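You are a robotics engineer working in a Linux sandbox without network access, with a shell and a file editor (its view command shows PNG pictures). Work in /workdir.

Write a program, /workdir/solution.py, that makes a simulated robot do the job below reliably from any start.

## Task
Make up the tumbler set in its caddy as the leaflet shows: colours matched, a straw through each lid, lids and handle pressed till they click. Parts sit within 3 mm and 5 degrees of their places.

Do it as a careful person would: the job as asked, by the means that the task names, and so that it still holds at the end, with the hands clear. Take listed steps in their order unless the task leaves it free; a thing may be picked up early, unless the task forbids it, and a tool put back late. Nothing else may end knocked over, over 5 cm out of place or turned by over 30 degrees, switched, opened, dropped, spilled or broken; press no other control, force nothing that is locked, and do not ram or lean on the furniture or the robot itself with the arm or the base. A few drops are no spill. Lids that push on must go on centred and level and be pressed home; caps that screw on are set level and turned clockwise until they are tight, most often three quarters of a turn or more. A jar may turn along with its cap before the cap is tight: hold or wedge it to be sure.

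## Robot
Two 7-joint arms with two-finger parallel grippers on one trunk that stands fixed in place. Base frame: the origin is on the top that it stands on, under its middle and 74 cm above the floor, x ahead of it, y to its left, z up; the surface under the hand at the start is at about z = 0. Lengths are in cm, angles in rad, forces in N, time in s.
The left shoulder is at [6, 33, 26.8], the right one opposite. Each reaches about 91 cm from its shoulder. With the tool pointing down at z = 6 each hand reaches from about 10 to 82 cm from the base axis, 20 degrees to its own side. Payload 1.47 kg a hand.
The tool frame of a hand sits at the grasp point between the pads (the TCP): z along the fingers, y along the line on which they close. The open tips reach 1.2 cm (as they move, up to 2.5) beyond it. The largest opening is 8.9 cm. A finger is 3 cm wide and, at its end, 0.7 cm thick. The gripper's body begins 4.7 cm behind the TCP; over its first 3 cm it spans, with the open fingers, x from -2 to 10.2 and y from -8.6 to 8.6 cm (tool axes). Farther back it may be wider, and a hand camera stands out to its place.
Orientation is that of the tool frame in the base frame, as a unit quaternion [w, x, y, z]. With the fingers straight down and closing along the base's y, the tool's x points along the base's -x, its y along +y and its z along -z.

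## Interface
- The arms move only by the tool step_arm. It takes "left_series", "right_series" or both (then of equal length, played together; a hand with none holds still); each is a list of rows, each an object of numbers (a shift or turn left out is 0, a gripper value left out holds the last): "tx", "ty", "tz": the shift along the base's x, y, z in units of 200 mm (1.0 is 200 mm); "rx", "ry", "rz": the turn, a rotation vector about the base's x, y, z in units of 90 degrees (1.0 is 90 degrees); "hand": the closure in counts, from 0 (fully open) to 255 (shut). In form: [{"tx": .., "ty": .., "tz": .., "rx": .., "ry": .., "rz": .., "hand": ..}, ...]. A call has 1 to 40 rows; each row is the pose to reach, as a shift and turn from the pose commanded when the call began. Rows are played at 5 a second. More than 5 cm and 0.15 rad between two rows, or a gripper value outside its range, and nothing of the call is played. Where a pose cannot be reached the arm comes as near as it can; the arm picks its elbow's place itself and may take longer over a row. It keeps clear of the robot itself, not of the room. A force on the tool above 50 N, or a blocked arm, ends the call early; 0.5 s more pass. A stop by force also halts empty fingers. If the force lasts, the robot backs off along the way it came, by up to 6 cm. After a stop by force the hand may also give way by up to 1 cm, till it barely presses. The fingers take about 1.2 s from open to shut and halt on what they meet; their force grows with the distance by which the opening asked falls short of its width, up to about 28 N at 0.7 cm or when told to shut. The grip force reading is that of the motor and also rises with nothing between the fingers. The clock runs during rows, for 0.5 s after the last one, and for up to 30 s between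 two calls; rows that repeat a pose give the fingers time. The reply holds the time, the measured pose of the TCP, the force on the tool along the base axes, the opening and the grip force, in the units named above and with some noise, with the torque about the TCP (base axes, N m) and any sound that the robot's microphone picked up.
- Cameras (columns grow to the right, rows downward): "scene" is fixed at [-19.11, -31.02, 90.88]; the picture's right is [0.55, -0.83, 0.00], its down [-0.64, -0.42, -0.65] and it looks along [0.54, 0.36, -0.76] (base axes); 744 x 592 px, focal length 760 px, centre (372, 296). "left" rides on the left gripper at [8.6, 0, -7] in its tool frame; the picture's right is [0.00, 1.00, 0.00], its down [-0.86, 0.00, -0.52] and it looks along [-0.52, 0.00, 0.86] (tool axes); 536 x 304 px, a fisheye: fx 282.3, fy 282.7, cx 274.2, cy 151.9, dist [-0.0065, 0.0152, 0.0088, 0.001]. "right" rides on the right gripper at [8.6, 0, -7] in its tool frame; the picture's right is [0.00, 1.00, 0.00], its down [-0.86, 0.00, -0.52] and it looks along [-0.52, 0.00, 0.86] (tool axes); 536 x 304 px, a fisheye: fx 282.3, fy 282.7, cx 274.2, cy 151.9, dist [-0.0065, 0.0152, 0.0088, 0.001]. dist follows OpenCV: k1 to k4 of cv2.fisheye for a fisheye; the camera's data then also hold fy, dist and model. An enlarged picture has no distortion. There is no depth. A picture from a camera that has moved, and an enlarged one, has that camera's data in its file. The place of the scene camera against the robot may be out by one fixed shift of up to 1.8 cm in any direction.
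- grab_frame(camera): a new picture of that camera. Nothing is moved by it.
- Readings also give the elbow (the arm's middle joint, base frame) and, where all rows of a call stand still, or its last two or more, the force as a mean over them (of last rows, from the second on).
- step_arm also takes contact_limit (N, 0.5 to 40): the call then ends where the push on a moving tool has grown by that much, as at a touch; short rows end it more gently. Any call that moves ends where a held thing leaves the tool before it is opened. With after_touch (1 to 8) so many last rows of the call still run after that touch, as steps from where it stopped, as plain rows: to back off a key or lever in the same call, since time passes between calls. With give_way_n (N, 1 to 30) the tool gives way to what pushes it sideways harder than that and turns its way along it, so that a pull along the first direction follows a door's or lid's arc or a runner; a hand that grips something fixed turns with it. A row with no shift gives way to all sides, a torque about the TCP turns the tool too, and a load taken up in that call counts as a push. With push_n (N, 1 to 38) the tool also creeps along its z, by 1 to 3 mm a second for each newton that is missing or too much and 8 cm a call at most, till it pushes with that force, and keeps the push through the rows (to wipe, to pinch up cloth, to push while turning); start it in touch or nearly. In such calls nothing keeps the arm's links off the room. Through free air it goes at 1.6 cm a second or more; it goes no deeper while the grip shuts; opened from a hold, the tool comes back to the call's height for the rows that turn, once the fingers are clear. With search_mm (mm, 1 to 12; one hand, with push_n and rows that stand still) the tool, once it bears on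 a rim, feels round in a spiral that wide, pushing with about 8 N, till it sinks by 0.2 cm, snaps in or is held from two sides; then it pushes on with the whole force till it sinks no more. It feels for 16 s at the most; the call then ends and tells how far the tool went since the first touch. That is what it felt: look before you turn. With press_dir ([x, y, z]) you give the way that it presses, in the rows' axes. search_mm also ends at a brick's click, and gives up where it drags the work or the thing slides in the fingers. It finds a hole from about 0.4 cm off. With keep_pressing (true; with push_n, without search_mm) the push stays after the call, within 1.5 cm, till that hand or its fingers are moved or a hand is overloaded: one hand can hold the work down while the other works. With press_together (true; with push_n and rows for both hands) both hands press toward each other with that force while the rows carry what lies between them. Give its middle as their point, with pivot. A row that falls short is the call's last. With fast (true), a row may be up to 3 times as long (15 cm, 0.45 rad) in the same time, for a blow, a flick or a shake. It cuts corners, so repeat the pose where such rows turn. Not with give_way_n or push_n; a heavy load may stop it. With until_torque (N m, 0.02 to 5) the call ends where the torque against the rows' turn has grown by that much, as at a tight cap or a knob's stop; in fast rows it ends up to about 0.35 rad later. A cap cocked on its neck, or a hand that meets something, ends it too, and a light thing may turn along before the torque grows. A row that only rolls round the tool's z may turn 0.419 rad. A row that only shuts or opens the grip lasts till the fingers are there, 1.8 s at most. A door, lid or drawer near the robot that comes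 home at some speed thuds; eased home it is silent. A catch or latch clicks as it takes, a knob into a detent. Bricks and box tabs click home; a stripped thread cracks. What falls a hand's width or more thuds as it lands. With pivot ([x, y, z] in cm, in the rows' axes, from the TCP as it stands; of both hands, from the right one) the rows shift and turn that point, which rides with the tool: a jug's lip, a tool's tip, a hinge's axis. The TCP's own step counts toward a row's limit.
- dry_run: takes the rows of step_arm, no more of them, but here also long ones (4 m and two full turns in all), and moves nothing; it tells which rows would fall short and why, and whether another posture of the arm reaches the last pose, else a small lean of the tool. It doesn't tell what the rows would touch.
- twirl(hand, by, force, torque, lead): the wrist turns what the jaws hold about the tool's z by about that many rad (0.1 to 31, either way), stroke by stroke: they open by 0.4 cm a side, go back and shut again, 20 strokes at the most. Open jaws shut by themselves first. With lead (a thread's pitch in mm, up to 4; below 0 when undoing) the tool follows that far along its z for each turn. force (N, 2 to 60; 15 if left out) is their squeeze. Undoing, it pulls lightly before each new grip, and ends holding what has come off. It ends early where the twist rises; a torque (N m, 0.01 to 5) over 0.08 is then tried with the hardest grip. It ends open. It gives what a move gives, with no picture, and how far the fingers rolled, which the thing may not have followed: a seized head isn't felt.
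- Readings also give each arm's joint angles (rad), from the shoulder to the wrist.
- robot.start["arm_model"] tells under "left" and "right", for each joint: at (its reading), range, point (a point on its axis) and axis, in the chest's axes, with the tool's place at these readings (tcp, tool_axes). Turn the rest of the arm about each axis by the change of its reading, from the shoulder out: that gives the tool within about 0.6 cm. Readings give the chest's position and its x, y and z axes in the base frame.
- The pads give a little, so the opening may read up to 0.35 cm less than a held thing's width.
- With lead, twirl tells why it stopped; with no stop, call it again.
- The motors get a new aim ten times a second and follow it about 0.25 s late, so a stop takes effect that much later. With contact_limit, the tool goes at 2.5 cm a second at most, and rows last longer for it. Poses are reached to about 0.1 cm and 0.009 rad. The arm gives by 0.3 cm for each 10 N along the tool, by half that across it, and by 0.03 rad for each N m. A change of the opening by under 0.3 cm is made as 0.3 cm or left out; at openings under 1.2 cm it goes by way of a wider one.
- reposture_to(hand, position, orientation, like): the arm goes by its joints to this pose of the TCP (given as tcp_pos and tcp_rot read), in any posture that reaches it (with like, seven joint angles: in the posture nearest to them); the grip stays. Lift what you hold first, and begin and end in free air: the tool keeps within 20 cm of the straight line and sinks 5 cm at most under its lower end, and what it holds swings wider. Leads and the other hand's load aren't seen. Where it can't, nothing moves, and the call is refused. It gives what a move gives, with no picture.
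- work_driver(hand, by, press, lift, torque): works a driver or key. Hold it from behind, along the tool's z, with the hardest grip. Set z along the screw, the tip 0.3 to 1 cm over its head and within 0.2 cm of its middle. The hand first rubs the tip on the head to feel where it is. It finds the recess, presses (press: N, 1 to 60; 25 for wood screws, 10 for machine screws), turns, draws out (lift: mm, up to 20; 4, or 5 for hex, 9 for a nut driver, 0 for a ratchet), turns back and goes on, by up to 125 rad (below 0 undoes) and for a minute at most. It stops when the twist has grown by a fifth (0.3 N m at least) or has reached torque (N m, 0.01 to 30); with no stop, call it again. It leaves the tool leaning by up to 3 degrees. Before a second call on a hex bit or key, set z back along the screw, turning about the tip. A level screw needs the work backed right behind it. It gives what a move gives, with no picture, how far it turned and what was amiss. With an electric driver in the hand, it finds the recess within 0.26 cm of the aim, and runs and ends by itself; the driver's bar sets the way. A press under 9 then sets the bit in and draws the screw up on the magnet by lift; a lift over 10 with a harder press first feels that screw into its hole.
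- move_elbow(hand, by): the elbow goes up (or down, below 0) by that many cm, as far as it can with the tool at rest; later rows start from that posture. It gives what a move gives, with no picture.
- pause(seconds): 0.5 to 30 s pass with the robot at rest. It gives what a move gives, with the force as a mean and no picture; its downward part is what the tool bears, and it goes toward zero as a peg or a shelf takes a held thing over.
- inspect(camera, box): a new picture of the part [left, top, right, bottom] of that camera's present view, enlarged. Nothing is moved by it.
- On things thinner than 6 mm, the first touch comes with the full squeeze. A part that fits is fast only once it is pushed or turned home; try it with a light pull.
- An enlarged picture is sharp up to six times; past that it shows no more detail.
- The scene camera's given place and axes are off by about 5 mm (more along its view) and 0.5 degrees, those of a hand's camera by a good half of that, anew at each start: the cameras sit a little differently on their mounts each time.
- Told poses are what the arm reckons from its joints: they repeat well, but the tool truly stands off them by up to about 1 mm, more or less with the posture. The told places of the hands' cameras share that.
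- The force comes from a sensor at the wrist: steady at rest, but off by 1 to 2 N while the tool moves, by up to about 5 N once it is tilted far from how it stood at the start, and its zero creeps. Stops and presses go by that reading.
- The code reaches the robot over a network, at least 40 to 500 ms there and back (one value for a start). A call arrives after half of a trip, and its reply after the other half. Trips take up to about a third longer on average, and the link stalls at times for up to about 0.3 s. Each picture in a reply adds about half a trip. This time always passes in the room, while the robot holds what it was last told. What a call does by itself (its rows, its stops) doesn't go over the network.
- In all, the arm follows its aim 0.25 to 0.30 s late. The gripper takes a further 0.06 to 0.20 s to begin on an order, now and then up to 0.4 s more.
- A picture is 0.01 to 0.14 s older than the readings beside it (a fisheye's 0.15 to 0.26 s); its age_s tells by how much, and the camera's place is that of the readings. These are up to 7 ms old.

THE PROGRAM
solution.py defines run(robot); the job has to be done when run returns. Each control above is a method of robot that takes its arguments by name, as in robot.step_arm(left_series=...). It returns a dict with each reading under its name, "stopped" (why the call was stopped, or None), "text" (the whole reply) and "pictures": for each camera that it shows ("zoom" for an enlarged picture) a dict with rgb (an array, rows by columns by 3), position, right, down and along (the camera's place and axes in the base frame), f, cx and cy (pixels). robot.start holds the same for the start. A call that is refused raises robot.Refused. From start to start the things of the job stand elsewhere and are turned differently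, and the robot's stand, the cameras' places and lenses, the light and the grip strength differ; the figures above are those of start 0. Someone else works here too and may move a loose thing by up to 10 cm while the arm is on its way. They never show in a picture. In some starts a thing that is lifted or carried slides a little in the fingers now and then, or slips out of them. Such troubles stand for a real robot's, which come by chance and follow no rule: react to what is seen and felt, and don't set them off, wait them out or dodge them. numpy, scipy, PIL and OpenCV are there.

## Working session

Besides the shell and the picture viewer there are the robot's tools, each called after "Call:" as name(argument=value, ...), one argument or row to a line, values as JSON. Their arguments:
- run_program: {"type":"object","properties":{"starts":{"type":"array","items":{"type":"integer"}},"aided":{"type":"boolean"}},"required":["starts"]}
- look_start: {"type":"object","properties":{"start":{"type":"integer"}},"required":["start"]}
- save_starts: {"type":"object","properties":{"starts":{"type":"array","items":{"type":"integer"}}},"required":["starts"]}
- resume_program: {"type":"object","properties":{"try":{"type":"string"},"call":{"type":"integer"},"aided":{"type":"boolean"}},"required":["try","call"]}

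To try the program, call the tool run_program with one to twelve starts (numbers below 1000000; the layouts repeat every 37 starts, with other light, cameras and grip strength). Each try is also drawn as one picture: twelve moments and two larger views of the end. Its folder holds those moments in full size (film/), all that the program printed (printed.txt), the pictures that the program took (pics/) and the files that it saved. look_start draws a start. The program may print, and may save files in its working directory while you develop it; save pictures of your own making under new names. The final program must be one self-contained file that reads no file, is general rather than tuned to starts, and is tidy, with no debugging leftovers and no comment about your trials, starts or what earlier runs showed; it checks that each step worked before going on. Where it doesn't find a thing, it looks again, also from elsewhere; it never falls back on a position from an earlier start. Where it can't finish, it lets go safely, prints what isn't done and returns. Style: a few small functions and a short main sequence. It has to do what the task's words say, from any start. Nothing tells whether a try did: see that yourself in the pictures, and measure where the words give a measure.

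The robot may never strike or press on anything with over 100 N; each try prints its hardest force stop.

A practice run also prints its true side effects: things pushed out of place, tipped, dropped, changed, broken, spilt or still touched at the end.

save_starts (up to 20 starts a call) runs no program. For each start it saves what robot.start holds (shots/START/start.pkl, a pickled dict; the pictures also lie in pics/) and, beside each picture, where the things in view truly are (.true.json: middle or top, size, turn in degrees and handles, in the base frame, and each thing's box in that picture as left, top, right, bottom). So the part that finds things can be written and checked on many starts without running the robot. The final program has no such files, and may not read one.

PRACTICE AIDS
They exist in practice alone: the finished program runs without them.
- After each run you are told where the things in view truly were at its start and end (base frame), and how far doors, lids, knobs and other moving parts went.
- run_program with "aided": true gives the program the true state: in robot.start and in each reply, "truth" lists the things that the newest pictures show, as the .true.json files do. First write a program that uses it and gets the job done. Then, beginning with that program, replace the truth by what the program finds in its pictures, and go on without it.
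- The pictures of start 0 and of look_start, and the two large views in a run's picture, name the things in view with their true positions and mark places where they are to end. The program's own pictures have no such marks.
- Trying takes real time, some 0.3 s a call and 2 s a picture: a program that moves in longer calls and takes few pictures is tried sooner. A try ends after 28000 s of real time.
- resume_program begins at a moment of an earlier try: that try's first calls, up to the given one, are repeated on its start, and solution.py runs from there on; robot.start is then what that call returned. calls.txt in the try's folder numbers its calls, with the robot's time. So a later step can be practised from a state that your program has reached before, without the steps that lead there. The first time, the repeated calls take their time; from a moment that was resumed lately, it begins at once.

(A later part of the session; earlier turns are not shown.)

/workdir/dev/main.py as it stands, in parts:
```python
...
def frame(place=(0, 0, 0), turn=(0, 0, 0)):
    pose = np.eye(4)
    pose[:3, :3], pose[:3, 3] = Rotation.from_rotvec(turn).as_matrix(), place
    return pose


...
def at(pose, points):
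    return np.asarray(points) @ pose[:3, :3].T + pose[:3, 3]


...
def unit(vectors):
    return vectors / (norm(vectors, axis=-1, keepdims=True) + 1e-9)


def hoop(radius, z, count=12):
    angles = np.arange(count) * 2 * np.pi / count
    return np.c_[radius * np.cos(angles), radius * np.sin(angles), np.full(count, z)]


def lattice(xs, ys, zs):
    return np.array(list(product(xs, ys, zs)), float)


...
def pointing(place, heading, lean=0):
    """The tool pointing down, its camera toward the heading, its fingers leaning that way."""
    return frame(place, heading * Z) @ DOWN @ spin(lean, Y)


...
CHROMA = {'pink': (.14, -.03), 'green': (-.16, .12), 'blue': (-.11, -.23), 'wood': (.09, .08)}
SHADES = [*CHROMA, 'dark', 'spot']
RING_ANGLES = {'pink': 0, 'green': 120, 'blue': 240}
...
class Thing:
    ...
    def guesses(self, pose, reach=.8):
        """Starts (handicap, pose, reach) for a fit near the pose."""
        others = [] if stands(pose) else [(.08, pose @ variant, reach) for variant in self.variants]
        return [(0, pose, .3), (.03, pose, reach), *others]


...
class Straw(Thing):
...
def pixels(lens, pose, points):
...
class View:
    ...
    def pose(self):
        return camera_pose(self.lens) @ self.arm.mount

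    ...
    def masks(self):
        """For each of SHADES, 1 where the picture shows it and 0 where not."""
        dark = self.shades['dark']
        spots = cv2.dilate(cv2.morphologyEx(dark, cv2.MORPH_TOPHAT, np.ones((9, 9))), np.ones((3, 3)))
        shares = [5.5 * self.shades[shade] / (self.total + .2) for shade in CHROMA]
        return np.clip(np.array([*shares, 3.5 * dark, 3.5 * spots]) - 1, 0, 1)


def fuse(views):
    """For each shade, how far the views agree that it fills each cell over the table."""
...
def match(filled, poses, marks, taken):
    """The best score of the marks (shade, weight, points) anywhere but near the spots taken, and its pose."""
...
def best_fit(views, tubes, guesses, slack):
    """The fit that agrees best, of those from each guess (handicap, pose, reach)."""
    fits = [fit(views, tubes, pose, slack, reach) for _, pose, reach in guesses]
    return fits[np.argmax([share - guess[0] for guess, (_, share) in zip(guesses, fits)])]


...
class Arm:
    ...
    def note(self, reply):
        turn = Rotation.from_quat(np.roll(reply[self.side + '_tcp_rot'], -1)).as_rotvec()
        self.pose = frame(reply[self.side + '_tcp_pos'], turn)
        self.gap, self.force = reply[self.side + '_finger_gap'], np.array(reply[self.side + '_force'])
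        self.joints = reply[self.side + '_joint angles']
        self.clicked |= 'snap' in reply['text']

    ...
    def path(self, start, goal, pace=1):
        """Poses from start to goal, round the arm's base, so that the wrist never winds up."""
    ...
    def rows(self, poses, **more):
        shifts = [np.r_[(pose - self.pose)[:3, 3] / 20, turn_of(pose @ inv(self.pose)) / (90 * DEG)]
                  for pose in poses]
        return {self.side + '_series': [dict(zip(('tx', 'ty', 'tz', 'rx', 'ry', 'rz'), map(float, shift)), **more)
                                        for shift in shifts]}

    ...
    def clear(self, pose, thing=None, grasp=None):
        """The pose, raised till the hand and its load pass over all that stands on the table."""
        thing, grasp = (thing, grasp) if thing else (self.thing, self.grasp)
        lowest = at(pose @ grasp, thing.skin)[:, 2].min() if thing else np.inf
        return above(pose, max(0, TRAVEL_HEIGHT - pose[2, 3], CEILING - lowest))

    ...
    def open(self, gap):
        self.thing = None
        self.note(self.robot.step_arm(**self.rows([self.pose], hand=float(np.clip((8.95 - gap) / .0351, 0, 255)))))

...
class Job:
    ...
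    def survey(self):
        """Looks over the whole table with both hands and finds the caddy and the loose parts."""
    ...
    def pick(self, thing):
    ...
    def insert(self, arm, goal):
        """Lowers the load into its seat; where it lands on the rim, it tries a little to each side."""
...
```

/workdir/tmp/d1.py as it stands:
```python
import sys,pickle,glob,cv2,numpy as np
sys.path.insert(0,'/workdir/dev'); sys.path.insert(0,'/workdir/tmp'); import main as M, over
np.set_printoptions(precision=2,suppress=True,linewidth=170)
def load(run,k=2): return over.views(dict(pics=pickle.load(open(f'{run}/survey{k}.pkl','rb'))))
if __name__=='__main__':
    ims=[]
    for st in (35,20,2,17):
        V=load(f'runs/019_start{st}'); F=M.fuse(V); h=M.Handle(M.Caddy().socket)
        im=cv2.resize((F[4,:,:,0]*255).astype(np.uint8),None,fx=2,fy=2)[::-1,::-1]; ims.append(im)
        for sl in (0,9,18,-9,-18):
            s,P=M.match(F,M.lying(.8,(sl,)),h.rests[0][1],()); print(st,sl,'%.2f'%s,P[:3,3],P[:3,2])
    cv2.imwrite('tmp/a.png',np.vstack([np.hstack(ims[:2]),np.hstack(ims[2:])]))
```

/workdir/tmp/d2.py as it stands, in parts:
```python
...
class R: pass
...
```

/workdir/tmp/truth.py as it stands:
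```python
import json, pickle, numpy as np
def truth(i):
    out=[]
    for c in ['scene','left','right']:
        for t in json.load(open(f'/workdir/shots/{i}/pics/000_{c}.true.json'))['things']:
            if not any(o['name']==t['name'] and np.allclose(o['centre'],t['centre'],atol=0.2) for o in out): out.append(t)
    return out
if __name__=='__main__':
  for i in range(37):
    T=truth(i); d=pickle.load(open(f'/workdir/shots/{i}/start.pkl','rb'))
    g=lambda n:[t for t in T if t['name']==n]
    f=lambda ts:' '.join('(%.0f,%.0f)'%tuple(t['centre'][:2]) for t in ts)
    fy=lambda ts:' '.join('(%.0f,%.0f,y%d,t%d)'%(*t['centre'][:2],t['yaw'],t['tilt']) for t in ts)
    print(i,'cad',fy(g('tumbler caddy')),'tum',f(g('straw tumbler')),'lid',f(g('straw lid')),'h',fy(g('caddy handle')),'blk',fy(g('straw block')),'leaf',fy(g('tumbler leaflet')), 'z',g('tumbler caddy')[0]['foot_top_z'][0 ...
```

```bash
cd /workdir && cat > solution.py <<'EOF'
import sys
sys.path.insert(0,'/workdir/dev')
import harness as H, main as M, numpy as np
from main import *
def prog(robot):
    job=Job(robot); job.survey(); rng=np.random.default_rng(int(robot.start['left_tcp_pos'][2]*100))
    for p in job.straws:
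        try:
            p.host=job.caddy; p.offset=frame((0,0,1.3))
            arm=job.pick(p)
            goal=arm.clear(pointing((rng.uniform(22,42),rng.uniform(-22,8),0),rng.uniform(-1,1)))
            poses=arm.path(arm.pose,goal); rows=arm.rows(poses[:20]); R=list(rows.values())[0]
            for r in R[max(0,len(R)-4):]: r['hand']=0
            arm.note(robot.step_arm(**rows)); arm.open(5)
        except Miss as m: print('Trouble',m)
    job.survey()
M.run=prog
run=H.run
EOF
cat tmp/d2.py; cat tmp/over.py
```

```text
import sys,glob,time,numpy as np,pickle
sys.path.insert(0,'/workdir/dev'); sys.path.insert(0,'/workdir/tmp'); import main as M
from d1 import load
from truth import truth
from multiprocessing import Pool
class R: pass
def job_for(run,k):
    st=int(run.split('start')[1])%37; r=R(); r.start=pickle.load(open(f'/workdir/shots/{st}/start.pkl','rb'))
    j=M.Job(r); V=load(run,k); j.caddy.pose=M.detect(M.fuse(V),V,j.caddy); j.locate_caddy(V,1.5); j.locate_parts(V); return j,V,st
def one(run):
    sc=[]; m0=M.match
    def m(*a): r=m0(*a); sc.append(r[0]); return r
    M.match=m
    j,V,st=job_for(run,2 if run[5:8]<'020' else 1); M.match=m0
    T=[t for t in truth(st) if 'handle' in t['name']]; h=j.handle; mid=M.at(h.pose,11.55*M.Z)
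    F=M.fuse(V); F[4,M.norm((M.GRID-j.caddy.pose[:3,3])[...,:2],axis=-1)<10]*=.4
    other,OP=M.match(F,*h.rests[0],M.at(h.pose,M.lattice([0],[0],range(-2,26,2))))
    flip=M.match(F,[p for p in h.rests[0][0] if p[:3,2]@h.pose[:3,2]<-.9],h.rests[0][1],())[0]
    for p in j.parts[:-1]: p.seated=True
    j.follow(); t0=time.time(); o=j.picks(h)
    return str(OP[:3,3])+str(OP[:3,2])+'%s score %.2f other %.2f flip %.2f err %s ringz %.2f roll %.0f costs %s share %.2f t%.1f'%(run,sc[1],other,flip,mid-T[0]['centre'] if T else None,M.at(h.pose,20.6*M.Z)[2],np.degrees(np.arcsin(h.pose[2,1])),np.array([c for c,*_ in o[:3]]),M.at(M.inv(h.pose),o[0][2][:3,3])[2]/23.1,time.time()-t0)
if __name__=='__main__':
    print('\n'.join(Pool(4).map(one,sorted(sum([glob.glob(a) for a in sys.argv[1:]],[])))))
import sys,pickle,cv2,numpy as np
sys.path.insert(0,'/workdir/dev'); import main as M
class A: pass
def views(f):
    out=[]
    for lens,tint,mount in f['pics']:
        a=A(); a.thing=None; a.tint=tint; a.mount=mount; out.append(M.View(a,lens))
    return out
def draw(f,P=None,size=400,tubes=None):
    P=f['out'] if P is None else P; ims=[]
    for v in views(f):
        im=v.lens['rgb'][...,::-1].copy(); k=size/im.shape[0]; im=cv2.resize(im,None,fx=k,fy=k,interpolation=cv2.INTER_AREA if k<1 else cv2.INTER_CUBIC)
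        for t in tubes or f['tubes']:
            p,o,off,c=M.edges(v,M.Tube(*t),P,.2)
            for u,good in zip(M.pixels(v.lens,v.pose,p),(c>.5)&(abs(off)<.08)): cv2.circle(im,(int((u[0]+.5)*k),int((u[1]+.5)*k)),1,(0,255,255) if good else (0,0,255),-1)
        if im.shape[1]>size: x=(im.shape[1]-size)//2; im=im[:,x:x+size].copy()
        cv2.putText(im,'%d %s %.2f'%(f['n'],f['who'],f['q']),(5,15),0,.5,(255,255,0),1); ims.append(im)
    return ims
def sheet(ims,w=4):
    while len(ims)%w: ims.append(ims[0]*0)
    cv2.imwrite('/workdir/tmp/a.png',np.vstack([np.hstack(ims[i:i+w]) for i in range(0,len(ims),w)]))
if __name__=='__main__':
    F=pickle.load(open(sys.argv[1]+'/fits.pkl','rb')); want=[int(a) for a in sys.argv[2:]]
    ims=[im for f in F if not want or f['n'] in want for im in draw(f,size=400 if want else 250)]
    sheet(ims,4 if want else 7)
```

Call:
run_program(
  starts=[24,25,27,29,30,31],
  aided=true,
)

```text
start 24: the program ran to its end; ended at 247 s after 120 calls; force stops 0; side effects: none; picture: runs/024_start24/film.png
truly, at the start (base frame, cm): tumbler caddy middle [28.7, 2.2, 2.0], turned 117.0 degrees; straw tumbler middle [46.1, 30.0, 6.3], turned 92.0 degrees; steel straw middle [37.0, -17.2, 9.4], turned -91.0 degrees; straw tumbler middle [46.6, 18.8, 6.3], turned -101.0 degrees; steel straw middle [36.9, -22.2, 9.4], turned -91.0 degrees; straw tumbler middle [42.7, 44.5, 6.3], turned 88.0 degrees; steel straw middle [36.9, -27.2, 9.4], turned -91.0 degrees; straw lid middle [18.1, -17.0, 1.1], turned 88.0 degrees; straw lid middle [37.1, 33.7, 1.1], turned -76.0 degrees; straw lid middle [18.9, 22.2, 1.1], turned -132.0 degrees; caddy handle middle [25.2, -34.0, 0.8], turned -33.0 degrees; straw block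 middle [36.9, -24.7, 2.3], turned -91.0 degrees; tumbler leaflet middle [61.6, 8.2, 13.3], turned -89.0 degrees
truly, at the end (base frame, cm): tumbler caddy middle [28.7, 2.2, 2.0], turned 117.0 degrees; straw tumbler middle [46.1, 30.0, 6.3], turned 92.0 degrees; steel straw middle [35.8, 4.7, 1.0], turned -157.0 degrees; straw tumbler middle [46.6, 18.8, 6.3], turned -101.0 degrees; steel straw middle [25.4, -17.0, 0.4], turned 30.0 degrees; straw tumbler middle [42.7, 44.5, 6.3], turned 88.0 degrees; steel straw middle [36.8, -27.2, 9.4], turned -91.0 degrees; straw lid middle [18.1, -17.0, 1.1], turned 88.0 degrees; straw lid middle [37.1, 33.7, 1.1], turned -76.0 degrees; straw lid middle [18.9, 22.2, 1.1], turned -132.0 degrees; caddy handle middle [25.2, -34.0, 0.8], turned -33.0 degrees
  69   148 heard: thud
  82   169 heard: thud
Trouble the blue straw is not where it should be
real 180 s

start 25: the program ran to its end; ended at 266 s after 125 calls; force stops 0; side effects: none; picture: runs/024_start25/film.png
truly, at the start (base frame, cm): tumbler caddy middle [32.4, 3.7, 2.0], turned 175.0 degrees; straw tumbler middle [29.3, 30.9, 6.3], turned 7.0 degrees; steel straw middle [45.4, -12.5, 9.4], turned -91.0 degrees; straw tumbler middle [26.2, 20.9, 6.3], turned -126.0 degrees; steel straw middle [45.2, -17.5, 9.4], turned -91.0 degrees; straw tumbler middle [40.3, 19.2, 6.3], turned -100.0 degrees; steel straw middle [45.1, -22.5, 9.4], turned -91.0 degrees; straw lid middle [32.3, -36.9, 1.1], turned -71.0 degrees; straw lid middle [15.8, 21.8, 1.1], turned 122.0 degrees; straw lid middle [15.9, 8.3, 1.1], turned -128.0 degrees; caddy handle middle [13.2, -12.0, 0.8], turned -159.0 degrees; straw block middle [45.2, -20.0, 2.3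], turned -91.0 degrees; tumbler leaflet middle [61.8, -5.5, 13.3], turned -94.0 degrees; tumbler box middle [60.9, 32.3, 9.5], turned -90.0 degrees
truly, at the end (base frame, cm): tumbler caddy middle [32.4, 3.7, 2.0], turned 175.0 degrees; straw tumbler middle [29.3, 30.9, 6.3], turned 7.0 degrees; steel straw middle [24.5, 15.3, 1.5], turned 53.0 degrees; straw tumbler middle [26.2, 20.9, 6.3], turned -126.0 degrees; steel straw middle [45.9, 5.8, 0.4], turned 178.0 degrees; straw tumbler middle [40.3, 19.2, 6.3], turned -100.0 degrees; steel straw middle [31.8, -25.2, 0.4], turned -70.0 degrees; straw lid middle [32.3, -36.9, 1.1], turned -71.0 degrees; straw lid middle [15.8, 21.8, 1.1], turned 122.0 degrees; straw lid middle [15.9, 8.3, 1.1], turned -128.0 degrees; caddy handle middle [13.2, -12.0, 0.8], turned -159.0 degrees
  69   151 heard: thud, thud
  82   174 heard: thud
  95   196 heard: thud
real 192 s

start 27: the program ran to its end; ended at 269 s after 130 calls; force stops 0; side effects: none; picture: runs/024_start27/film.png
truly, at the start (base frame, cm): tumbler caddy middle [33.5, 12.7, 2.0], turned -81.0 degrees; straw tumbler middle [52.2, 47.4, 6.3], turned -84.0 degrees; steel straw middle [40.8, -6.4, 9.4], turned -105.0 degrees; straw tumbler middle [42.7, 39.1, 6.3], turned -36.0 degrees; steel straw middle [39.6, -11.2, 9.4], turned -105.0 degrees; straw tumbler middle [14.8, 43.1, 6.3], turned 73.0 degrees; steel straw middle [38.3, -16.0, 9.4], turned -105.0 degrees; straw lid middle [17.2, -7.4, 1.1], turned -15.0 degrees; straw lid middle [14.9, 21.2, 1.1], turned 140.0 degrees; straw lid middle [21.2, 34.3, 1.1], turned 109.0 degrees; caddy handle middle [30.4, -25.8, 0.8], turned -175.0 degrees; tumbler leaflet middle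 [63.7, 14.3, 13.3], turned -87.0 degrees; straw block middle [38.9, -13.6, 2.3], turned -105.0 degrees; tumbler box middle [60.9, 42.3, 9.5], turned -90.0 degrees
truly, at the end (base frame, cm): tumbler caddy middle [33.5, 12.7, 2.0], turned -81.0 degrees; straw tumbler middle [52.2, 47.4, 6.3], turned -84.0 degrees; steel straw middle [44.7, -19.4, 0.4], turned -8.0 degrees; straw tumbler middle [42.7, 39.1, 6.3], turned -36.0 degrees; steel straw middle [37.8, 0.9, 8.8], turned -177.0 degrees; straw tumbler middle [14.8, 43.1, 6.3], turned 73.0 degrees; steel straw middle [26.8, -10.2, 0.4], turned -72.0 degrees; straw lid middle [17.2, -7.4, 1.1], turned -15.0 degrees; straw lid middle [14.9, 21.2, 1.1], turned 140.0 degrees; straw lid middle [21.2, 34.3, 1.1], turned 109.0 degrees; caddy handle middle [30.2, -25.9, 0.8], turned -175.0 degrees
right_
  72   154 heard: thud
right_elb
  87   181 heard: thud
 100   203 heard: thud
 101   204 heard: thud
real 207 s

start 29: the program ran to its end; ended at 314 s after 131 calls; force stops 0; side effects: none; picture: runs/024_start29/film.png
truly, at the start (base frame, cm): tumbler caddy middle [38.0, -0.9, 2.0], turned 166.0 degrees; straw tumbler middle [29.9, 28.7, 6.3], turned 33.0 degrees; steel straw middle [31.7, -18.5, 9.4], turned -85.0 degrees; straw tumbler middle [45.1, 30.6, 6.3], turned 90.0 degrees; steel straw middle [32.1, -23.5, 9.4], turned -85.0 degrees; straw tumbler middle [34.8, 41.4, 6.3], turned 89.0 degrees; steel straw middle [32.5, -28.4, 9.4], turned -85.0 degrees; straw lid middle [18.1, -16.6, 1.1], turned -6.0 degrees; straw lid middle [20.3, 32.2, 1.1], turned -122.0 degrees; straw lid middle [14.3, -2.9, 1.1], turned -152.0 degrees; caddy handle middle [43.2, -28.7,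 0.8], turned 15.0 degrees; tumbler leaflet middle [61.0, 0.1, 13.3], turned -90.0 degrees; straw block middle [32.3, -25.9, 2.3], turned -85.0 degrees; tumbler box middle [60.9, 32.3, 9.5], turned -90.0 degrees; tumbler box middle [70.0, 32.3, 9.5], turned -93.0 degrees; tumbler box middle [60.9, 41.2, 9.5], turned -91.0 degrees
truly, at the end (base frame, cm): tumbler caddy middle [38.0, -0.9, 2.0], turned 167.0 degrees; straw tumbler middle [29.9, 28.7, 6.3], turned 33.0 degrees; steel straw middle [21.1, -2.8, 0.9], turned 62.0 degrees; straw tumbler middle [45.1, 30.6, 6.3], turned 90.0 degrees; steel straw middle [17.3, -2.4, 0.4], turned -172.0 degrees; straw tumbler middle [34.8, 41.4, 6.3], turned 89.0 degrees; steel straw middle [40.0, -4.0, 1.0], turned -176.0 degrees; straw lid middle [18.1, -16.6, 1.1], turned -6.0 degrees; straw lid middle [20.3, 32.2, 1.1], turned -122.0 degrees; straw lid middle [13.9, -2.9, 1.1], turned -152.0 degrees; caddy handle middle [43.2, -28.7, 0.8], turned 15.0 degrees
right_e
left_elbo
  75   182 heard: thud
  88   208 heard: thud
 101   235 heard: thud, thud
real 218 s

start 30: the program ran to its end; ended at 241 s after 127 calls; force stops 0; side effects: none; picture: runs/024_start30/film.png
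truly, at the start (base frame, cm): tumbler caddy middle [31.5, 10.0, 2.0], turned -149.0 degrees; straw tumbler middle [18.7, 38.2, 6.3], turned 28.0 degrees; steel straw middle [33.5, -8.9, 9.4], turned -87.0 degrees; straw tumbler middle [47.2, 32.1, 6.3], turned 59.0 degrees; steel straw middle [33.8, -13.9, 9.4], turned -87.0 degrees; straw tumbler middle [35.5, 39.5, 6.3], turned -129.0 degrees; steel straw middle [34.1, -18.9, 9.4], turned -87.0 degrees; straw lid middle [43.3, -8.2, 1.1], turned -78.0 degrees; straw lid middle [32.4, 50.7, 1.1], turned 136.0 degrees; straw lid middle [35.1, 28.8, 1.1], turned -162.0 degrees; caddy handle middle [15.8, -13.8, 0.8], turned -112.0 degrees; straw block middle [33.9, -16.4, 2.3], turned -87.0 degrees; tumbler leaflet middle [63.3, 12.4, 13.3], turned -87.0 degrees; tumbler box middle [60.9, 42.3, 9.5], turned -90.0 degrees
truly, at the end (base frame, cm): tumbler caddy middle [31.5, 10.0, 2.0], turned -149.0 degrees; straw tumbler middle [18.7, 38.2, 6.3], turned 28.0 degrees; steel straw middle [24.0, -23.1, 1.3], turned 176.0 degrees; straw tumbler middle [47.2, 32.1, 6.3], turned 59.0 degrees; steel straw middle [33.6, -14.2, 9.4], turned -72.0 degrees; straw tumbler middle [35.5, 39.5, 6.3], turned -129.0 degrees; steel straw middle [20.0, -24.9, 1.5], turned -76.0 degrees; straw lid middle [43.3, -8.2, 1.1], turned -78.0 degrees; straw lid middle [32.4, 50.7, 1.1], turned 136.0 degrees; straw lid middle [35.1, 28.8, 1.1], turned -162.0 degrees; caddy handle middle [15.9, -13.7, 0.8], turned -112.0 degrees
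right_el
  72   143 heard: thud
  85   163 heard: thud
  98   182 heard: thud
real 187 s

start 31: the program ran to its end; ended at 257 s after 129 calls; force stops 0; side effects: none; picture: runs/024_start31/film.png
truly, at the start (base frame, cm): tumbler caddy middle [30.5, 5.6, 2.0], turned -83.0 degrees; straw tumbler middle [44.1, 26.3, 6.3], turned 174.0 degrees; steel straw middle [28.4, -11.7, 9.4], turned -78.0 degrees; straw tumbler middle [31.2, 26.4, 6.3], turned 38.0 degrees; steel straw middle [29.5, -16.6, 9.4], turned -78.0 degrees; straw tumbler middle [27.4, 40.0, 6.3], turned -67.0 degrees; steel straw middle [30.5, -21.5, 9.4], turned -78.0 degrees; straw lid middle [46.6, -19.5, 1.1], turned -86.0 degrees; straw lid middle [44.9, 37.6, 1.1], turned 77.0 degrees; straw lid middle [18.4, 42.9, 1.1], turned -118.0 degrees; caddy handle middle [45.3, -0.8, 0.8], turned -15.0 degrees; straw block middle [30.0, -19.0, 2.3], turned -78.0 degrees; tumbler leaflet middle [63.8, 3.8, 13.3], turned -88.0 degrees; tumbler box middle [60.9, 42.3, 9.5], turned -90.0 degrees; tumbler box middle [70.0, 42.3, 9.5], turned -93.0 degrees; tumbler box middle [60.9, 51.2, 9.5], turned -91.0 degrees
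truly, at the end (base frame, cm): tumbler caddy middle [30.5, 5.6, 2.0], turned -83.0 degrees; straw tumbler middle [44.1, 26.3, 6.3], turned 174.0 degrees; steel straw middle [31.8, 8.8, 1.8], turned -55.0 degrees; straw tumbler middle [31.2, 26.4, 6.3], turned 38.0 degrees; steel straw middle [27.4, 5.0, 1.0], turned -125.0 degrees; straw tumbler middle [27.4, 40.0, 6.3], turned -67.0 degrees; steel straw middle [32.7, 10.6, 1.0], turned -180.0 degrees; straw lid middle [46.6, -19.5, 1.1], turned -86.0 degrees; straw lid middle [44.9, 37.6, 1.1], turned 77.0 degrees; straw lid middle [18.4, 42.9, 1.1], turned -118.0 degrees; caddy handle middle [45.3, -0.8, 0.8], turned -15.0 degrees
  71   145 heard: thud
right_elb
  86   171 heard: thud
  99   193 heard: thud
 100   194 heard: thud
real 195 s
```

```bash
cd /workdir && grep -n -A8 'pick blue' runs/024_start24/log.txt | cut -c1-220; for s in 24 25 27 29 30 31; do echo == $s; grep -E 'fallen|scores|ps:' runs/024_start$s/log.txt | tail -3 | cut -c1-420; done
```

```text
27:  83   171 pick blue straw
28-  83   171     costs [0.   0.   0.03 0.03 0.08]
29-  88   177   fit#9 pick q0.33 d[-0.53  0.7   0.  ] t[0. 0. 0.] -> [ 39.47 -28.3    0.6 ]
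30-  90   183     touch right False [ 39.52 -28.27  17.18] roll -8 tilt [ 0.46  0.   -0.  ] gap 2.59 F [0.2 0.4 0.4]
31-  91   183   fit#10 pick q0.26 d[-0.09  0.17  0.  ] t[0. 0. 0.] -> [ 39.38 -28.12   0.6 ]
32-Trouble the blue straw is not where it should be
33-  91   183 survey
34- 120   247   fit#11 locate_caddy q0.36 d[-0.2  -0.13  0.  ] t[ 0.   0.  -0.3] -> [28.61  2.21  0.  ]
35- 120   247     fallen [('straw', [35.8, 4.7, 1.0], -157.0, 90), ('straw', [25.4, -17.0, 0.4], 30.0, 90), ('andle', [25.2, -34.0, 0.8], -33.0, 90)]
== 24
 120   247     fallen [('straw', [35.8, 4.7, 1.0], -157.0, 90), ('straw', [25.4, -17.0, 0.4], 30.0, 90), ('andle', [25.2, -34.0, 0.8], -33.0, 90)]
 120   247     scores dark120:1.24 dark600:0.92 dark600:0.48 pink1:0.79 green1:0.82 blue1:0.96 pink1:1.22 green1:1.19 blue1:1.17 spot1:0.64 spot1:0.62 spot1:0.49 spot120:0.27
 120   247     pt:(46.5,19.0) gt:(46.0,30.0) bt:(42.5,44.5) pl:(37.0,33.5) gl:(18.0,-17.0) bl:(19.0,22.5) ps:(36.5,-27.0) gs:(40.0,-29.0) bs:None hh:(31.3,-24.3 ax[-0.54 -0.84 -0.  ])
== 25
 125   266     fallen [('straw', [24.5, 15.3, 1.5], 53.0, 87), ('straw', [45.9, 5.8, 0.4], 178.0, 90), ('straw', [31.8, -25.2, 0.4], -70.0, 90), ('andle', [13.2, -12.0, 0.8], -159.0, 90)]
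 125   266     scores dark120:1.27 dark600:0.96 dark600:0.50 pink1:0.99 green1:0.97 blue1:0.92 pink1:1.12 green1:1.17 blue1:1.16 spot1:0.70 spot1:0.69 spot1:0.67
 125   266     pt:(26.5,20.5) gt:(29.5,31.0) bt:(40.5,19.5) pl:(16.0,22.0) gl:(32.5,-37.0) bl:(16.0,8.0) ps:(46.0,-26.0) gs:(46.0,-22.5) bs:(46.5,-19.0) hh:(17.3,-23.0 ax[-0.36  0.93  0.01])
== 27
 130   268     fallen [('straw', [44.7, -19.4, 0.4], -8.0, 90), ('straw', [26.8, -10.2, 0.4], -72.0, 90), ('andle', [30.2, -25.9, 0.8], -175.0, 90)]
 130   268     scores dark120:1.25 dark600:0.99 dark600:0.65 dark600:0.48 pink1:1.02 green1:0.85 blue1:0.97 pink1:1.20 green1:1.20 blue1:1.11 spot1:0.61 spot1:0.60 spot1:0.60
 130   268     pt:(42.5,39.0) gt:(52.5,47.5) bt:(14.5,43.0) pl:(15.0,21.0) gl:(17.0,-7.5) bl:(21.0,34.5) ps:(41.5,-5.5) gs:(40.5,-9.0) bs:(38.5,-16.0) hh:(29.1,-14.4 ax[ 0.08 -1.   -0.01])
== 29
 131   313     fallen [('straw', [21.1, -2.8, 0.9], 62.0, 87), ('straw', [17.3, -2.4, 0.4], -172.0, 90), ('straw', [40.0, -4.0, 1.0], -176.0, 90), ('andle', [43.2, -28.7, 0.8], 15.0, 90)]
 131   313     scores dark120:1.36 dark600:0.99 dark600:0.52 dark600:0.51 pink1:0.93 green1:1.00 blue1:0.93 pink1:1.12 green1:1.17 blue1:1.14 spot1:0.46 spot120:0.27 spot1:0.46 spot120:0.27 spot1:0.46 spot120:0.27
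 131   313     pt:(45.0,30.5) gt:(30.0,28.5) bt:(34.5,41.5) pl:(20.0,32.0) gl:(18.0,-17.0) bl:(13.5,-3.0) ps:None gs:None bs:None hh:(40.2,-17.5 ax[ 0.26 -0.97 -0.02])
== 30
 127   241     fallen [('straw', [24.0, -23.1, 1.3], 176.0, 96), ('straw', [20.0, -24.9, 1.5], -76.0, 97), ('andle', [15.9, -13.7, 0.8], -112.0, 90)]
 127   241     scores dark120:1.26 dark600:0.92 dark600:0.54 dark600:0.48 pink1:0.95 green1:1.02 blue1:0.99 pink1:1.15 green1:1.26 blue1:1.22 spot1:0.59 spot1:0.42 spot120:0.26 spot1:0.42 spot120:0.26
 127   241     pt:(47.0,32.0) gt:(18.5,38.5) bt:(35.5,39.5) pl:(32.5,51.0) gl:(43.5,-8.0) bl:(35.0,29.0) ps:(33.5,-14.5) gs:None bs:None hh:(26.5,-18.1 ax[-0.93  0.38 -0.01])
== 31
 129   257     fallen [('straw', [31.8, 8.8, 1.8], -55.0, 90), ('straw', [27.4, 5.0, 1.0], -125.0, 90), ('straw', [32.7, 10.6, 1.0], -180.0, 90), ('andle', [45.3, -0.8, 0.8], -15.0, 90)]
 129   257     scores dark120:1.25 dark600:0.99 dark600:0.51 dark600:0.41 pink1:0.99 green1:0.91 blue1:0.96 pink1:1.10 green1:1.20 blue1:1.02 spot1:0.44 spot120:0.25 spot1:0.44 spot120:0.25 spot1:0.44 spot120:0.25
 129   257     pt:(31.0,27.0) gt:(44.0,27.0) bt:(27.5,40.0) pl:(45.0,37.5) gl:(46.5,-19.5) bl:(18.5,43.0) ps:None gs:None bs:None hh:(48.3,10.5 ax[-0.26 -0.97  0.02])
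```

```bash
cd /workdir && grep -E 'scores|ps:' runs/024_start24/log.txt | head -2 | cut -c1-400; cat > tmp/d5.py <<'EOF'
from d2 import *
import cv2
def crops(run,k,p,n=4,half=70):
    V=load(run,k); p=np.array(p,float); out=[]
    for v in V:
        u=M.pixels(v.lens,v.pose,p)
        if 10<u[0]<526 and 10<u[1]<200: out.append((M.unit(p-v.pose[:3,3])[2],v,u))
    out.sort(key=lambda o:o[0]); ims=[]
    for _,v,u in out[:n]:
        im=cv2.getRectSubPix(np.ascontiguousarray(v.lens['rgb'][...,::-1]),(2*half,2*half),tuple(map(float,u))); ims.append(cv2.resize(im,(300,300),interpolation=cv2.INTER_CUBIC))
    while len(ims)<n: ims.append(np.zeros((300,300,3),np.uint8))
    return np.hstack(ims)
if __name__=='__main__':
    cv2.imwrite('tmp/a.png',np.vstack([crops('runs/024_start24',1,(37,-25,8),5),crops('runs/024_start24',2,(25.4,-17,.4),5),crops('runs/024_start24',2,(35.8,4.7,1),5),crops('runs/024_start25',2,(31.8,-25.2,.4),5)]))
EOF
python tmp/d5.py
```

```text
  55   110     scores dark120:1.37 dark600:0.91 dark600:0.48 pink1:0.80 green1:0.86 blue1:0.96 pink1:1.22 green1:1.19 blue1:1.19 spot1:0.84 spot1:0.83 spot1:0.63
  55   110     pt:(46.5,19.0) gt:(46.0,30.0) bt:(42.5,44.5) pl:(37.0,33.5) gl:(18.0,-17.0) bl:(19.0,22.5) ps:(37.0,-17.0) gs:(37.0,-22.0) bs:(40.0,-29.0) hh:(31.3,-24.3 ax[-0.54 -0.84 -0.01])
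```

View /workdir/tmp/a.png

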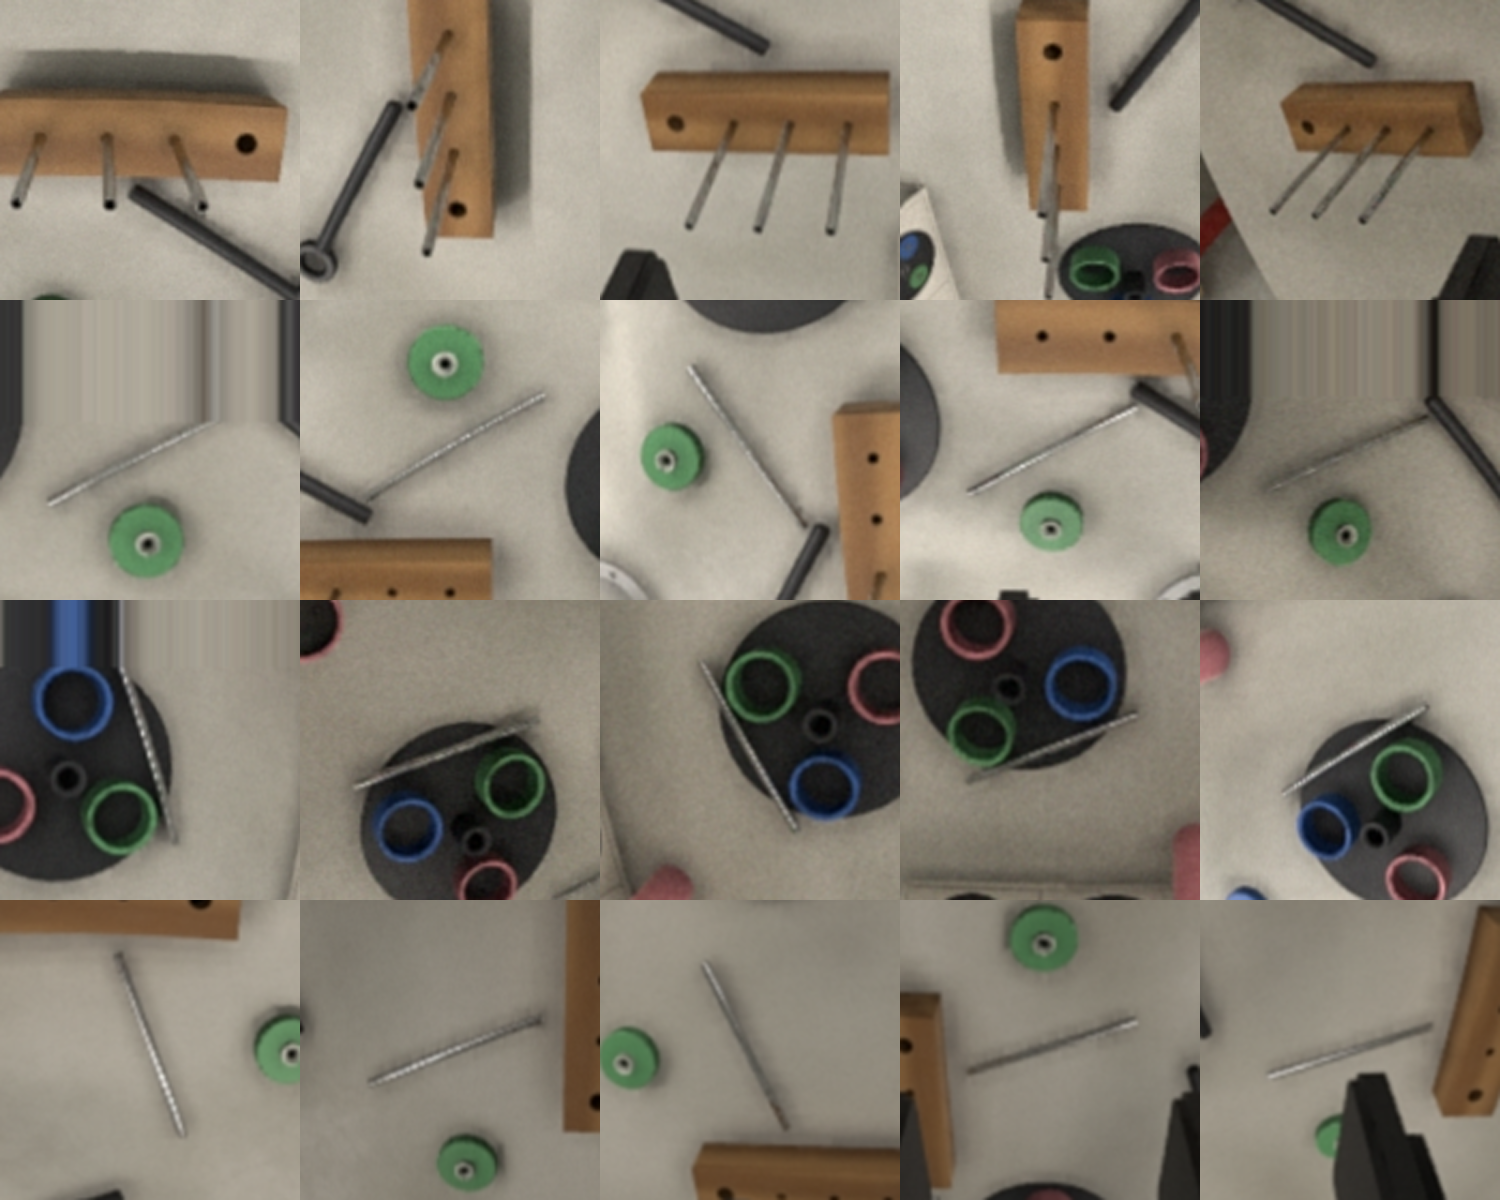

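```bash
cd /workdir && ls runs/*/truth*.pkl | wc -l; ls runs/*/survey*.pkl | wc -l; ls runs/*/truth*.pkl | cut -d/ -f2 | cut -c1-3 | uniq -c; nproc; cat > tmp/d6.py <<'EOF'
from d2 import *
import cv2
rows=[]
for run,k,p in (('runs/024_start24',2,(25.4,-17,.4)),('runs/024_start25',2,(31.8,-25.2,.4)),('runs/020_start21',2,(42.8,9.3,1.2)),('runs/024_start29',2,(20,-3,1))):
    V=load(run,k); V.sort(key=lambda v:M.norm(M.pixels(v.lens,v.pose,np.array(p))-(274,110))); ims=[]
    for v in V[:3]:
        g=np.log(v.total+.3); K=np.ones((9,9))
        t=cv2.morphologyEx(g,cv2.MORPH_CLOSE,K)-cv2.morphologyEx(g,cv2.MORPH_OPEN,K)
        print(np.percentile(t[:190],[25,50,75,90]))
        ims.append((np.clip(t/.3,0,1)*255).astype(np.uint8)[:220])
    rows.append(np.hstack(ims))
cv2.imwrite('tmp/a.png',np.vstack(rows))
EOF
python tmp/d6.py
```

```text
20
109
      8 023
     12 024
2
[0.01 0.01 0.02 0.13]
[0.01 0.01 0.03 0.12]
[0.01 0.01 0.05 0.17]
[0.   0.01 0.02 0.13]
[0.   0.01 0.01 0.02]
[0.   0.01 0.04 0.19]
[0.   0.01 0.02 0.05]
[0.01 0.01 0.05 0.16]
[0.   0.01 0.02 0.06]
[0.01 0.02 0.06 0.18]
[0.   0.01 0.05 0.19]
[0.01 0.01 0.03 0.12]
```

View /workdir/tmp/a.png

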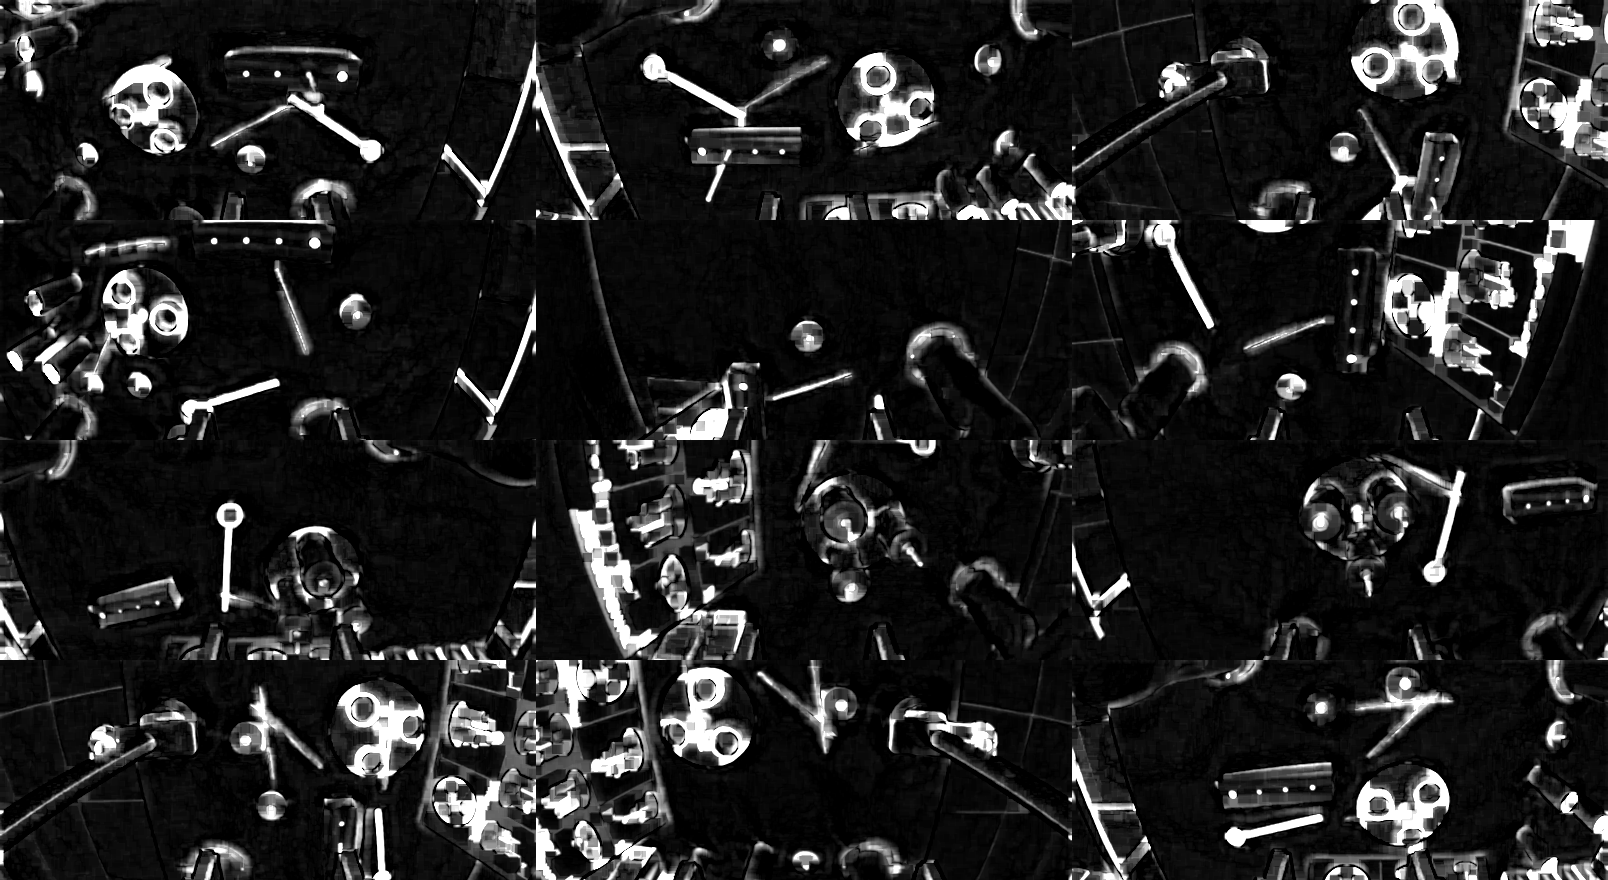

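```bash
cd /workdir && cp dev/main.py dev/main_024.py && python - <<'EOF'
import re
s=open('dev/main.py').read()
s=s.replace("SHADES = [*CHROMA, 'dark', 'spot']","SHADES = [*CHROMA, 'dark', 'spot', 'line']")
s=s.replace("""        shares = [5.5 * self.shades[shade] / (self.total + .2) for shade in CHROMA]
        return np.clip(np.array([*shares, 3.5 * dark, 3.5 * spots]) - 1, 0, 1)""","""        lines = sum(cv2.morphologyEx(np.log(self.total + .3), kind, np.ones((9, 9)))
                    for kind in (cv2.MORPH_TOPHAT, cv2.MORPH_BLACKHAT))
        shares = [5.5 * self.shades[shade] / (self.total + .2) for shade in CHROMA]
        return np.clip(np.array([*shares, 3.5 * dark, 3.5 * spots, 20 * lines]) - 1, 0, 1)""")
open('dev/main.py','w').write(s)
EOF
cat > tmp/d7.py <<'EOF'
from d2 import *
import os
from main import lattice,hoop,Z,frame,flanks
def truths(run,k):
    st=int(run.split('start')[1])%37
    if os.path.exists(f'{run}/truth{k}.pkl'):
        T,seated=pickle.load(open(f'{run}/truth{k}.pkl','rb')); return T
    return truth(st)
rod=lattice([0],[0],range(8,18))
DES={'old':[('spot', .5, [17.5 * Z]), ('wood', .4, hoop(1.5, 3.5))],
 'neg':[('spot', .6, [17.5 * Z]), ('wood', .3, hoop(1.5, 3.5)),('spot',-.4,np.r_[hoop(1.5,17.5),[12*Z]*6])],
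 'line':[('line', .8, rod), ('wood', .3, hoop(1.5, 3.5)),('line',-.6,np.r_[hoop(1.5,11),hoop(1.5,16)])],
 'both':[('spot', .4, [17.5 * Z]),('line', .4, rod), ('wood', .3, hoop(1.5, 3.5)),('line',-.4,np.r_[hoop(1.5,12),hoop(1.5,17.5)])]}
def one(a):
    run,k=a; V=load(run,k); F=M.fuse(V); T=[t for t in truths(run,k) if t['name']=='steel straw' and t['tilt']<10]
    out={}; S=M.Straw('p',None)
    for name,marks in DES.items():
        taken=[]; tr=[]; fa=[]
        for _ in range(5):
            s,P=M.match(F,[frame(.6*Z)],marks,taken)
            if P is None: break
            taken.append(P[:3,3]); ok=any(M.norm(P[:2,3]-t['centre'][:2])<1.2 for t in T)
            q=0
            if name=='both':
                near=sorted(V,key=lambda v:M.norm(v.pose[:3,3]-M.at(P,9*Z))); _,q=M.best_fit(near[:5],S.tubes,S.guesses(P,1),M.STANDING)
            (tr if ok else fa).append((s,q))
        out[name]=(len(T),tr,fa)
    return run,k,out
if __name__=='__main__':
    seen=set(); L=[]
    for run in sorted(glob.glob('runs/0[12]*_start*'))[::-1]:
        k=2 if run[5:8]<'020' and run[5:8]>'016' else 1
        if os.path.exists(f'{run}/survey{k}.pkl') and run[5:8]>='019': L.append((run,k))
    L+=[(r,2) for r in sorted(glob.glob('runs/024*'))]
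    R=Pool(2).map(one,L); pickle.dump(R,open('tmp/d7.pkl','wb'))
    for name in DES:
        miss=sum(o[name][0]-len(o[name][1]) for _,_,o in R)
        tr=np.sort([s for _,_,o in R for s,q in o[name][1]]); fa=np.sort([s for _,_,o in R for s,q in o[name][2]])[::-1]
        print(name,len(tr),'missed',miss,'true low',tr[:8],'false high',fa[:8])
    print('q true',np.sort([q for _,_,o in R for s,q in o['both'][1]])[:12],'q false',np.sort([q for _,_,o in R for s,q in o['both'][2]])[::-1][:12])
EOF
time python tmp/d7.py
```

```text
old 116 missed 1 true low [0.54 0.59 0.59 0.6  0.62 0.62 0.63 0.64] false high [0.72 0.7  0.69 0.68 0.68 0.68 0.67 0.64]
neg 116 missed 1 true low [0.46 0.52 0.53 0.53 0.54 0.56 0.57 0.58] false high [0.74 0.68 0.68 0.67 0.67 0.67 0.66 0.66]
line 117 missed 0 true low [0.51 0.69 0.7  0.71 0.71 0.71 0.72 0.72] false high [0.76 0.75 0.72 0.7  0.66 0.64 0.61 0.6 ]
both 116 missed 1 true low [0.59 0.64 0.66 0.66 0.67 0.67 0.68 0.69] false high [0.75 0.74 0.72 0.72 0.7  0.67 0.61 0.61]
q true [0.25 0.26 0.26 0.28 0.29 0.29 0.3  0.31 0.32 0.34 0.35 0.35] q false [0.51 0.49 0.47 0.44 0.4  0.39 0.34 0.34 0.33 0.33 0.33 0.32]
real	2m36.742s
user	4m13.885s
sys	0m20.975s
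```

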